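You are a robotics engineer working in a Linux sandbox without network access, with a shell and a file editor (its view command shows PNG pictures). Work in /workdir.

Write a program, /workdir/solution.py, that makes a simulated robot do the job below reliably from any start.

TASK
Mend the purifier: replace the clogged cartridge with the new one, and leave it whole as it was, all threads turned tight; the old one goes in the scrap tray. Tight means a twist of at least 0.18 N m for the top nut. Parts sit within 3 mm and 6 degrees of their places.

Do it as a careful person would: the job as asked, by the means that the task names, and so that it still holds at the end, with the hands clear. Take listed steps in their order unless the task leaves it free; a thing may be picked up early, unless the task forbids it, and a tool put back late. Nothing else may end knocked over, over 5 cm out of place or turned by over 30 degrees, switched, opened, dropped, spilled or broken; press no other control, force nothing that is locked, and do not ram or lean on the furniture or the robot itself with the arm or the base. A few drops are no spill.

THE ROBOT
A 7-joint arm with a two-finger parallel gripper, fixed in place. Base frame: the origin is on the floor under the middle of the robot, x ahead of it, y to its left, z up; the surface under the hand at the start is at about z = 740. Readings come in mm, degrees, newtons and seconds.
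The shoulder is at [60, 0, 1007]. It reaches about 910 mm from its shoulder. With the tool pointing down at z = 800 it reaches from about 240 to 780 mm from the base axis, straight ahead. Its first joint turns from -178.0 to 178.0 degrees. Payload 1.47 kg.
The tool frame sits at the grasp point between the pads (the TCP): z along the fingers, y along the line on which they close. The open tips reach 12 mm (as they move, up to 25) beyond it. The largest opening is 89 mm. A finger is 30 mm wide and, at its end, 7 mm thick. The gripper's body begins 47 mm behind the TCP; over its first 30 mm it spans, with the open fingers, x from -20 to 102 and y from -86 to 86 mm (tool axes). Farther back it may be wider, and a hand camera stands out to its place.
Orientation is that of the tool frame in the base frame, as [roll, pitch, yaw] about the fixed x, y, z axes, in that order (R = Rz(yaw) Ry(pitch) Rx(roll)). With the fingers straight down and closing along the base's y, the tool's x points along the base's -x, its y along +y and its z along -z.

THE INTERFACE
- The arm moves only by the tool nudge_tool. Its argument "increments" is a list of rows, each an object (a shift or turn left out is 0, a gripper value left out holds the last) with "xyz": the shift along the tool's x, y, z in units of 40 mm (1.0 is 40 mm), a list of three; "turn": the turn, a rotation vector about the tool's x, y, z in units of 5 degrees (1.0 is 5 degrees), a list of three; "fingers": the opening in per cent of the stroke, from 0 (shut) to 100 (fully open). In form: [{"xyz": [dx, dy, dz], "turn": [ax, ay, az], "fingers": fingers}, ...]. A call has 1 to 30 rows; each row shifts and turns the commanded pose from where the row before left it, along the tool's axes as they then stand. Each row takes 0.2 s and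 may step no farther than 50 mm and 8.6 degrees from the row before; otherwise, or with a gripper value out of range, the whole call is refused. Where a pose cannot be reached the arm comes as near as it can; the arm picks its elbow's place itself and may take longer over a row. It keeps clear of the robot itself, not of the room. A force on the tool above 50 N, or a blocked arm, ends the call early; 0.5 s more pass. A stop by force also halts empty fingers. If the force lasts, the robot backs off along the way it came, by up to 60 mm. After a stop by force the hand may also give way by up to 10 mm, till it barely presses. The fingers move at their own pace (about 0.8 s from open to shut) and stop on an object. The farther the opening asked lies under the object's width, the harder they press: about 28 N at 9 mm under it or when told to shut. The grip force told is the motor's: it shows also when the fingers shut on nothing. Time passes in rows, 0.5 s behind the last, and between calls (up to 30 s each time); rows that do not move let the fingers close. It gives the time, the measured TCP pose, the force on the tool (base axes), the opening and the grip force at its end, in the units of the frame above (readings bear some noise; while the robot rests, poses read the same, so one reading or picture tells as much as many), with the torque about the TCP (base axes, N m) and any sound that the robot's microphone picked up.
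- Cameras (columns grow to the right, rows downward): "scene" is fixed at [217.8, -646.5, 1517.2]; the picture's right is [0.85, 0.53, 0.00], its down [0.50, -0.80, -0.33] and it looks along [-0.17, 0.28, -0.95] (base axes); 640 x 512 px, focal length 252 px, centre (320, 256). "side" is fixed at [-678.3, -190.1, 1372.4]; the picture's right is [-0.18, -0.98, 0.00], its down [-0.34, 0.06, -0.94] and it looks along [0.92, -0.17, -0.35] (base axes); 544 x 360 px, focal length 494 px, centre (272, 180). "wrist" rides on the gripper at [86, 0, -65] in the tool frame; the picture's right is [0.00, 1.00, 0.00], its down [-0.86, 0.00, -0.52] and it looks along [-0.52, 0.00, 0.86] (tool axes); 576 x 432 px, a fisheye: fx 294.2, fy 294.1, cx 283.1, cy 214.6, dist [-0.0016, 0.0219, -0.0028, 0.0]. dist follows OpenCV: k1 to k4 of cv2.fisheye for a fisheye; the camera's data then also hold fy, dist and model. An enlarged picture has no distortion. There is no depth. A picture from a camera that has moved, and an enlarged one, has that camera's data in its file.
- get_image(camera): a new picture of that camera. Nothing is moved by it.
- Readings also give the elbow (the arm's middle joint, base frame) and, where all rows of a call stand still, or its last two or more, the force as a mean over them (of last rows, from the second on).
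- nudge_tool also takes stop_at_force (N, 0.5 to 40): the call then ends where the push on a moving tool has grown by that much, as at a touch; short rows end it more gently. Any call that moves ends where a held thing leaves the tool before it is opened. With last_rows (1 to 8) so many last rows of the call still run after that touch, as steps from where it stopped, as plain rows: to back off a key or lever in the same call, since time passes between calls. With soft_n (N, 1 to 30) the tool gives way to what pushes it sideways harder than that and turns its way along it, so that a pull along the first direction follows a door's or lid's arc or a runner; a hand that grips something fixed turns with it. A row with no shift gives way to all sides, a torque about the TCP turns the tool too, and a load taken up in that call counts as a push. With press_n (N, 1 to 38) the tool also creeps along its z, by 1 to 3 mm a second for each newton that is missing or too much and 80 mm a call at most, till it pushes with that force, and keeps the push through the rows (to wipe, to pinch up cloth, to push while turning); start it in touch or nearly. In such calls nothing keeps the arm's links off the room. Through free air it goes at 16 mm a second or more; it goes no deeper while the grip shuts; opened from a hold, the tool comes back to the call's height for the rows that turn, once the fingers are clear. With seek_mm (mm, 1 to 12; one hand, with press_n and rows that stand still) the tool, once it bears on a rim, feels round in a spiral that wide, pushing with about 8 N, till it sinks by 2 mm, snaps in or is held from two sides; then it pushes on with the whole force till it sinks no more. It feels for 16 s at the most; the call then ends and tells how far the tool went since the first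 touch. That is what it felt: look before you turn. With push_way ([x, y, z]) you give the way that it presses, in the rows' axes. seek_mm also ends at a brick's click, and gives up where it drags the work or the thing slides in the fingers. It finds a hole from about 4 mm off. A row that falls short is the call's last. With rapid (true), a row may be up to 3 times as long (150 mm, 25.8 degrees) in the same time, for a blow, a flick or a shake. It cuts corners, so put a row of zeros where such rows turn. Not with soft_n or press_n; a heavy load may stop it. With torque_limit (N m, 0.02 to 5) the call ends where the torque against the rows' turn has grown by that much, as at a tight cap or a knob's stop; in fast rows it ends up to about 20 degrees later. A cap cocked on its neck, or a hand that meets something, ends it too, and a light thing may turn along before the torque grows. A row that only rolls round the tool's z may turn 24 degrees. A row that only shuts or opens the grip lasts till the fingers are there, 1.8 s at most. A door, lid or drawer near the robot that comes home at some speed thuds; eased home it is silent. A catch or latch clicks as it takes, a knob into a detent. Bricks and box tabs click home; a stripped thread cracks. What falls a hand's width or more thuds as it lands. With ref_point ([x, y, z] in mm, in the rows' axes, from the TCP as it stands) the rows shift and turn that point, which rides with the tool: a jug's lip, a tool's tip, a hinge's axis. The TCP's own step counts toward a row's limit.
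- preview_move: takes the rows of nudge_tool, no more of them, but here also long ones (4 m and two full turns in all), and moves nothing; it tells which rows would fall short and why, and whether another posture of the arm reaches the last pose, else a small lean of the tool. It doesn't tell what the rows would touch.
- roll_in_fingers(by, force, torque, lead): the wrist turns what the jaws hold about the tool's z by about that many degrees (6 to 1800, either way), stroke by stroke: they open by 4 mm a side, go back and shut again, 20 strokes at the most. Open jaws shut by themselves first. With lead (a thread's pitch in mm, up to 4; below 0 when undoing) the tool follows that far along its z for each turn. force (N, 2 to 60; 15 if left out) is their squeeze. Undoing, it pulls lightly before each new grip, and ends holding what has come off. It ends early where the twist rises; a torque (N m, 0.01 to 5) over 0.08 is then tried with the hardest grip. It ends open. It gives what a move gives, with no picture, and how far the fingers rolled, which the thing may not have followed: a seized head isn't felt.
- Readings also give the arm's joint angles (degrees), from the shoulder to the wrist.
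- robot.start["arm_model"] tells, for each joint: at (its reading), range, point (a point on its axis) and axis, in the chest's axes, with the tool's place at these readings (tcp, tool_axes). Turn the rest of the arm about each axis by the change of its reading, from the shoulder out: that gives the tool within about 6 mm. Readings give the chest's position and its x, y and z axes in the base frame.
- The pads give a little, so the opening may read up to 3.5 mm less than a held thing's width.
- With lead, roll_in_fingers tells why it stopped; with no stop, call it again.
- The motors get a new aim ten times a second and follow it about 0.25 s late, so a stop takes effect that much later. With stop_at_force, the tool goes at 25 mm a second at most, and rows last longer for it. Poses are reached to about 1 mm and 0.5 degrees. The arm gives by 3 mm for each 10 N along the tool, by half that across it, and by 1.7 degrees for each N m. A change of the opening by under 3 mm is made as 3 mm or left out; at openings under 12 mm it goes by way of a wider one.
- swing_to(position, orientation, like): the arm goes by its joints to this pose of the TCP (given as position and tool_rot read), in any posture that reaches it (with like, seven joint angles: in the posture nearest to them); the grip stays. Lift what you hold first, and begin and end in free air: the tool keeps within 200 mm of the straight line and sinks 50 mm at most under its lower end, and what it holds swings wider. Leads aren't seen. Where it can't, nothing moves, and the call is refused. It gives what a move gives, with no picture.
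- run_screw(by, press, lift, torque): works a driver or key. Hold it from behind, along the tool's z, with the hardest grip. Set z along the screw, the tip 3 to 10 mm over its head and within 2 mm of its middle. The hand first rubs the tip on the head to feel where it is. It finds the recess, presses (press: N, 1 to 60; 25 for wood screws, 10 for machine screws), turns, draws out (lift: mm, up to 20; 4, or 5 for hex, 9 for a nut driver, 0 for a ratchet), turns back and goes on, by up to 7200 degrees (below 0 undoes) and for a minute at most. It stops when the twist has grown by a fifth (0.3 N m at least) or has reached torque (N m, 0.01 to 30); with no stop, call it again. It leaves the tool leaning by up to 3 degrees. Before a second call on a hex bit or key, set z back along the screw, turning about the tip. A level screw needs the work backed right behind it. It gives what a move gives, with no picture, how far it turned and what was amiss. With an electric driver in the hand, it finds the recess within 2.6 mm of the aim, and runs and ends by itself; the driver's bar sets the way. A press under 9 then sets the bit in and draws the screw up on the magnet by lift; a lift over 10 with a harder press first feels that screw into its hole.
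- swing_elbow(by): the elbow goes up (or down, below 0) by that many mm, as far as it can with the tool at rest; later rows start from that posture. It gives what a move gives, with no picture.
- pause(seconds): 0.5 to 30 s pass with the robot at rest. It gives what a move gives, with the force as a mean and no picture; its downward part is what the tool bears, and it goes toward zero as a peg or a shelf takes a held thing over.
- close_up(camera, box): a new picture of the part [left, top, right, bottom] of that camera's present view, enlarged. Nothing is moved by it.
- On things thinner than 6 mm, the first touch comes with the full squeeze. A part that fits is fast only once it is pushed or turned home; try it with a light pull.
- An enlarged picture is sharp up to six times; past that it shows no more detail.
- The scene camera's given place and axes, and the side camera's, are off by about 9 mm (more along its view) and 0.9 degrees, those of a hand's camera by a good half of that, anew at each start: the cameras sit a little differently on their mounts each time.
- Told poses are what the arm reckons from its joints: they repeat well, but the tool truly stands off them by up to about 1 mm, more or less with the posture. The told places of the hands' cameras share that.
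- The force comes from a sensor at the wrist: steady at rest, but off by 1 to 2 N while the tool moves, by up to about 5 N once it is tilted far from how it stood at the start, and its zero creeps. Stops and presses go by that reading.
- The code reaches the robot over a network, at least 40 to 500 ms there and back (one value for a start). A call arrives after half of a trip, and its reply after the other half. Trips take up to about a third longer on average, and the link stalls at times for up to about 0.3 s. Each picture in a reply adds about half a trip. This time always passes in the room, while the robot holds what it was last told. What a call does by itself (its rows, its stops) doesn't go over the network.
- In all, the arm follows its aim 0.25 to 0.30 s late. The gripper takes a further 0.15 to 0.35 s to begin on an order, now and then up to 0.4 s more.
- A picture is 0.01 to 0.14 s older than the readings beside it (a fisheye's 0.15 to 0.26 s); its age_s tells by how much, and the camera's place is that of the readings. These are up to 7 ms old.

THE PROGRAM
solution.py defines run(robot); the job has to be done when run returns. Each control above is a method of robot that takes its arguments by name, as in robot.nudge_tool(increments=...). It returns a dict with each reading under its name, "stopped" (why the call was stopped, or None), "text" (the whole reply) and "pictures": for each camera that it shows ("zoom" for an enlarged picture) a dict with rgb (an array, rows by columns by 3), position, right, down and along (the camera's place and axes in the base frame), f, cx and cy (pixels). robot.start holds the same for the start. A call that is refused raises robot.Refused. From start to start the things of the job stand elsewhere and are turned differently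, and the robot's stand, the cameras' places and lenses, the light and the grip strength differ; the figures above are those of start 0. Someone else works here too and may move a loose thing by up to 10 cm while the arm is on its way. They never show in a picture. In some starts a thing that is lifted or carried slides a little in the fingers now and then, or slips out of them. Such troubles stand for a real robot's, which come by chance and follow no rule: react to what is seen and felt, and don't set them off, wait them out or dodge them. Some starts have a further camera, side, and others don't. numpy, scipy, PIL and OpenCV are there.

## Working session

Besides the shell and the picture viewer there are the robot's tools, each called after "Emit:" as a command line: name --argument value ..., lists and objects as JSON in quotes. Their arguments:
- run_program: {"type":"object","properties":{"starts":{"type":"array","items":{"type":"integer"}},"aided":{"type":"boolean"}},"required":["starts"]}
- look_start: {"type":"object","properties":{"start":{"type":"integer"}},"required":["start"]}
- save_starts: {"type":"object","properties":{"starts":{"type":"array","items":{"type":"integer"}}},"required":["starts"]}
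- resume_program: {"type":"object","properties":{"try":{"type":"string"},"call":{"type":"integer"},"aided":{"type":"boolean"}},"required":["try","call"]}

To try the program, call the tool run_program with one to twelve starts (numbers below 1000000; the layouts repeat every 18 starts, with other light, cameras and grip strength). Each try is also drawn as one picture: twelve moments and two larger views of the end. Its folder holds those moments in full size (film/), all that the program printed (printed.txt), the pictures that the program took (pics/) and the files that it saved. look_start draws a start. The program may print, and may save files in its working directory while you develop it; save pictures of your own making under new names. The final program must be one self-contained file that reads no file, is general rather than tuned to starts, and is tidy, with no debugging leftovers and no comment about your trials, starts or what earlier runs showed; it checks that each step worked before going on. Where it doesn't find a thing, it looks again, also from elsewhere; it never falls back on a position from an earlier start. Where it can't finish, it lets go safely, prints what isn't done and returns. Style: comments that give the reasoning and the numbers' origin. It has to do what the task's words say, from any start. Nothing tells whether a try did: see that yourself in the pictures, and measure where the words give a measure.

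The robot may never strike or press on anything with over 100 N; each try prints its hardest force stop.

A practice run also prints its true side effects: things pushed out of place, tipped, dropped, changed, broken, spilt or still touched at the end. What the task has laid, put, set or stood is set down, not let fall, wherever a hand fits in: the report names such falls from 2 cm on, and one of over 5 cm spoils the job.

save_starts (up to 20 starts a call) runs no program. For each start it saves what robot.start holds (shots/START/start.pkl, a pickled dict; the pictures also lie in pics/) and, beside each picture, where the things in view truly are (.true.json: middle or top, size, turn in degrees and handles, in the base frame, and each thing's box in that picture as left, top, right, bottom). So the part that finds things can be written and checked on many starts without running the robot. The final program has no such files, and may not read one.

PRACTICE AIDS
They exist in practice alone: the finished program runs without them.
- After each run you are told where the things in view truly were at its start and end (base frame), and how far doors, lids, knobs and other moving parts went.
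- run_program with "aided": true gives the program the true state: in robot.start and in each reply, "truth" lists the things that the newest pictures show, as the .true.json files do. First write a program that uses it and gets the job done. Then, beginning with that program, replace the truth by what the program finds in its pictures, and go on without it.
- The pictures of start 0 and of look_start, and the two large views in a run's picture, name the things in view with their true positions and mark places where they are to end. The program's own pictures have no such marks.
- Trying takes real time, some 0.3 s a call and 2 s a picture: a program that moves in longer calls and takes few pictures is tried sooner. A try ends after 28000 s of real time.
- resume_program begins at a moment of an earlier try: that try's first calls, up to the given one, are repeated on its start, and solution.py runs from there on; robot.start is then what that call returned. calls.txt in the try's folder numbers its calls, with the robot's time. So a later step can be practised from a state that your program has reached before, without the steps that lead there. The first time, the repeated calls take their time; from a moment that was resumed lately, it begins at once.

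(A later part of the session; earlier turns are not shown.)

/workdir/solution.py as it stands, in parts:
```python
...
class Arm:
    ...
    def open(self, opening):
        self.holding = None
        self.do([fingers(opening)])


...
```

```bash
cd /workdir && cp solution.py old/final_044.py && md5sum solution.py runs/044_start*/solution.py | cut -c1-32 | sort | uniq -c && ls runs/044_start20244/pics | tail -8 && python3 - <<'EOF'
import glob
from PIL import Image, ImageDraw
ds = sorted(glob.glob('runs/044_start*'))
W,H=384,288
M = Image.new('RGB',(W*4,H*3))
for i,d in enumerate(ds):
    f = sorted(glob.glob(d+'/pics/*zoom*.png'))[-1]
    im = Image.open(f).convert('RGB'); im.thumbnail((W,H))
    ImageDraw.Draw(im).text((4,4), d[-5:], fill=(255,255,0))
    M.paste(im,((i%4)*W,(i//4)*H))
M.save('dev/end044.png')
EOF
```

```text
     13 6ba6549d773e6be9e854507258154ab7
230_zoom.json
230_zoom.png
232_wrist.json
232_wrist.png
234_wrist.json
234_wrist.png
236_wrist.json
236_wrist.png
```

View /workdir/dev/end044.png

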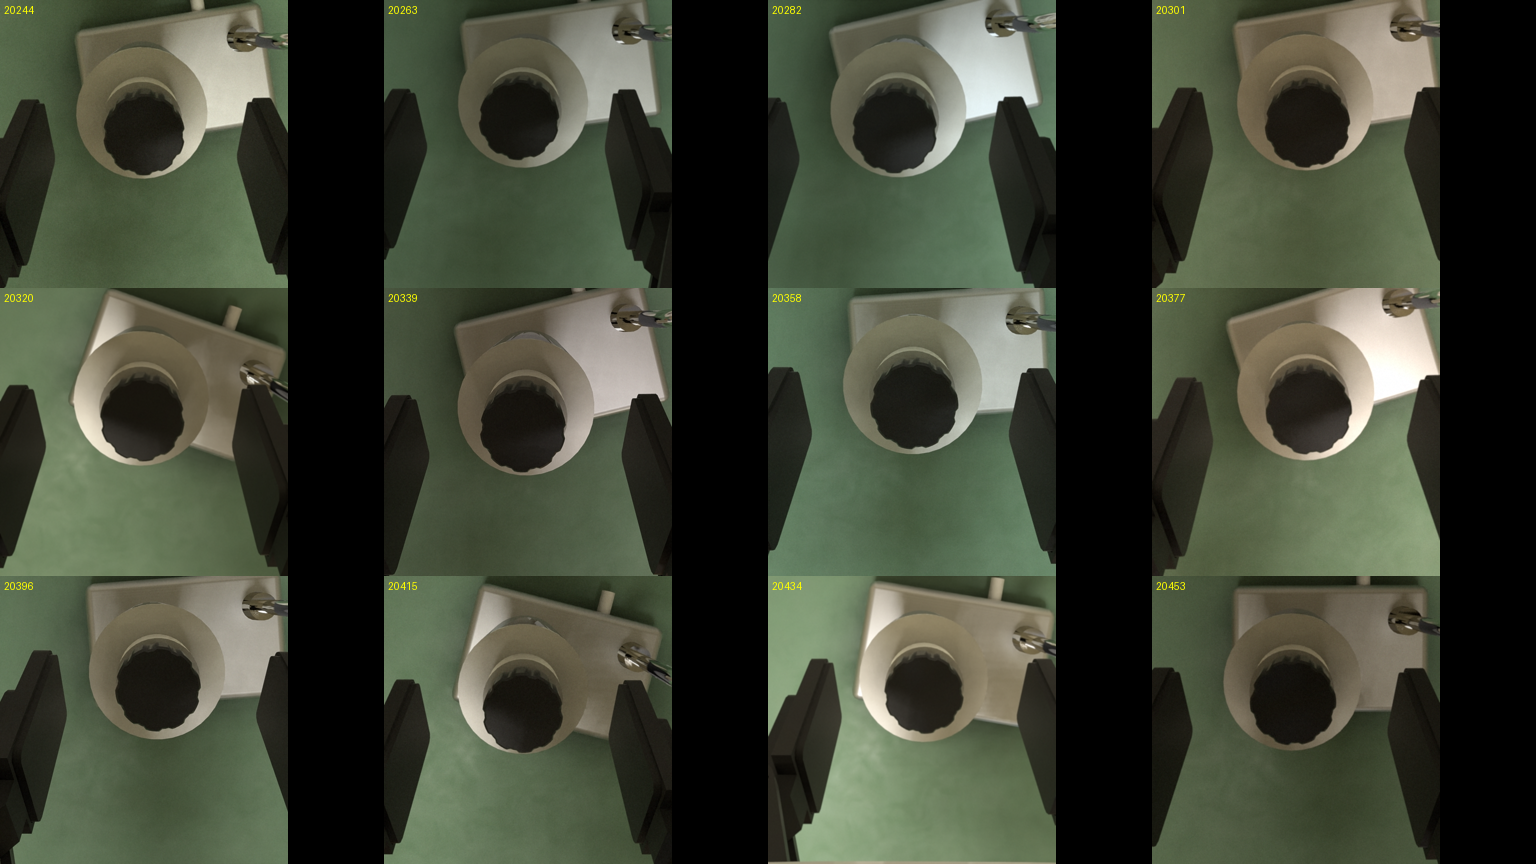

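View /workdir/runs/044_start20377/film.png

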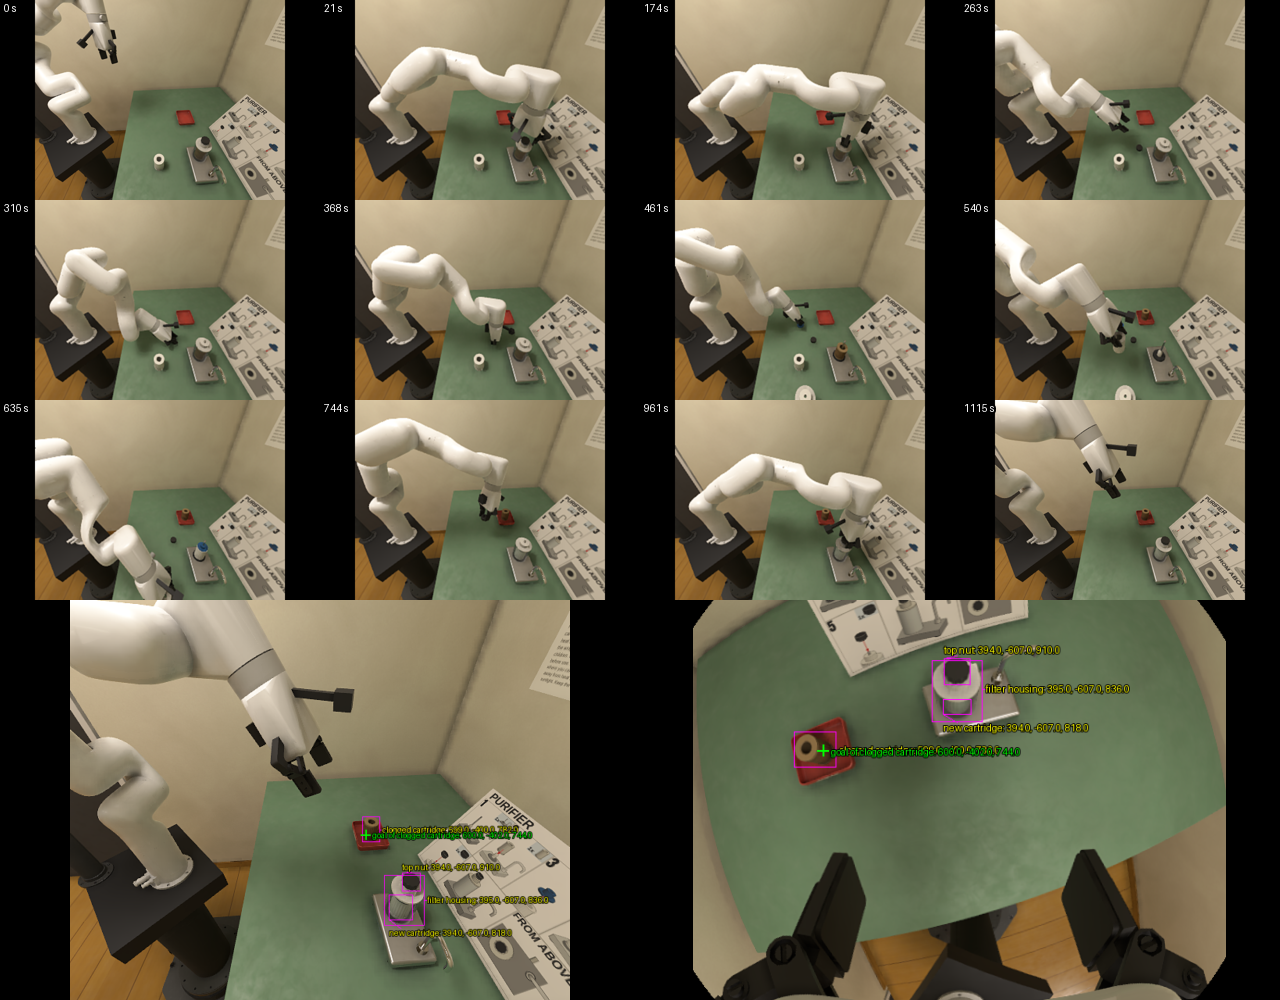

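```bash
cd /workdir && cmp solution.py runs/044_start20453/solution.py && echo same-as-run && python3 -m py_compile solution.py && (python3 -m pyflakes solution.py 2>/dev/null; true) && grep -nE "^\s*log\(|[^.]\bopen\(|pickle|truth|trial|earlier run|start [0-9]" solution.py; awk 'length>100' solution.py | wc -l; grep -n "print(" solution.py
```

```text
same-as-run
801:    def open(self, opening):
0
1396:        print(f"The {nut.name} stands a twist of {twist:.2f} N m.")
1410:                print(f"{part.name}: {mishap}")
1460:            print(f"Stopped: {reason}. Not done: {', '.join(name for name, _ in steps[index:])}.")
1462:    print("The purifier is mended.")
```

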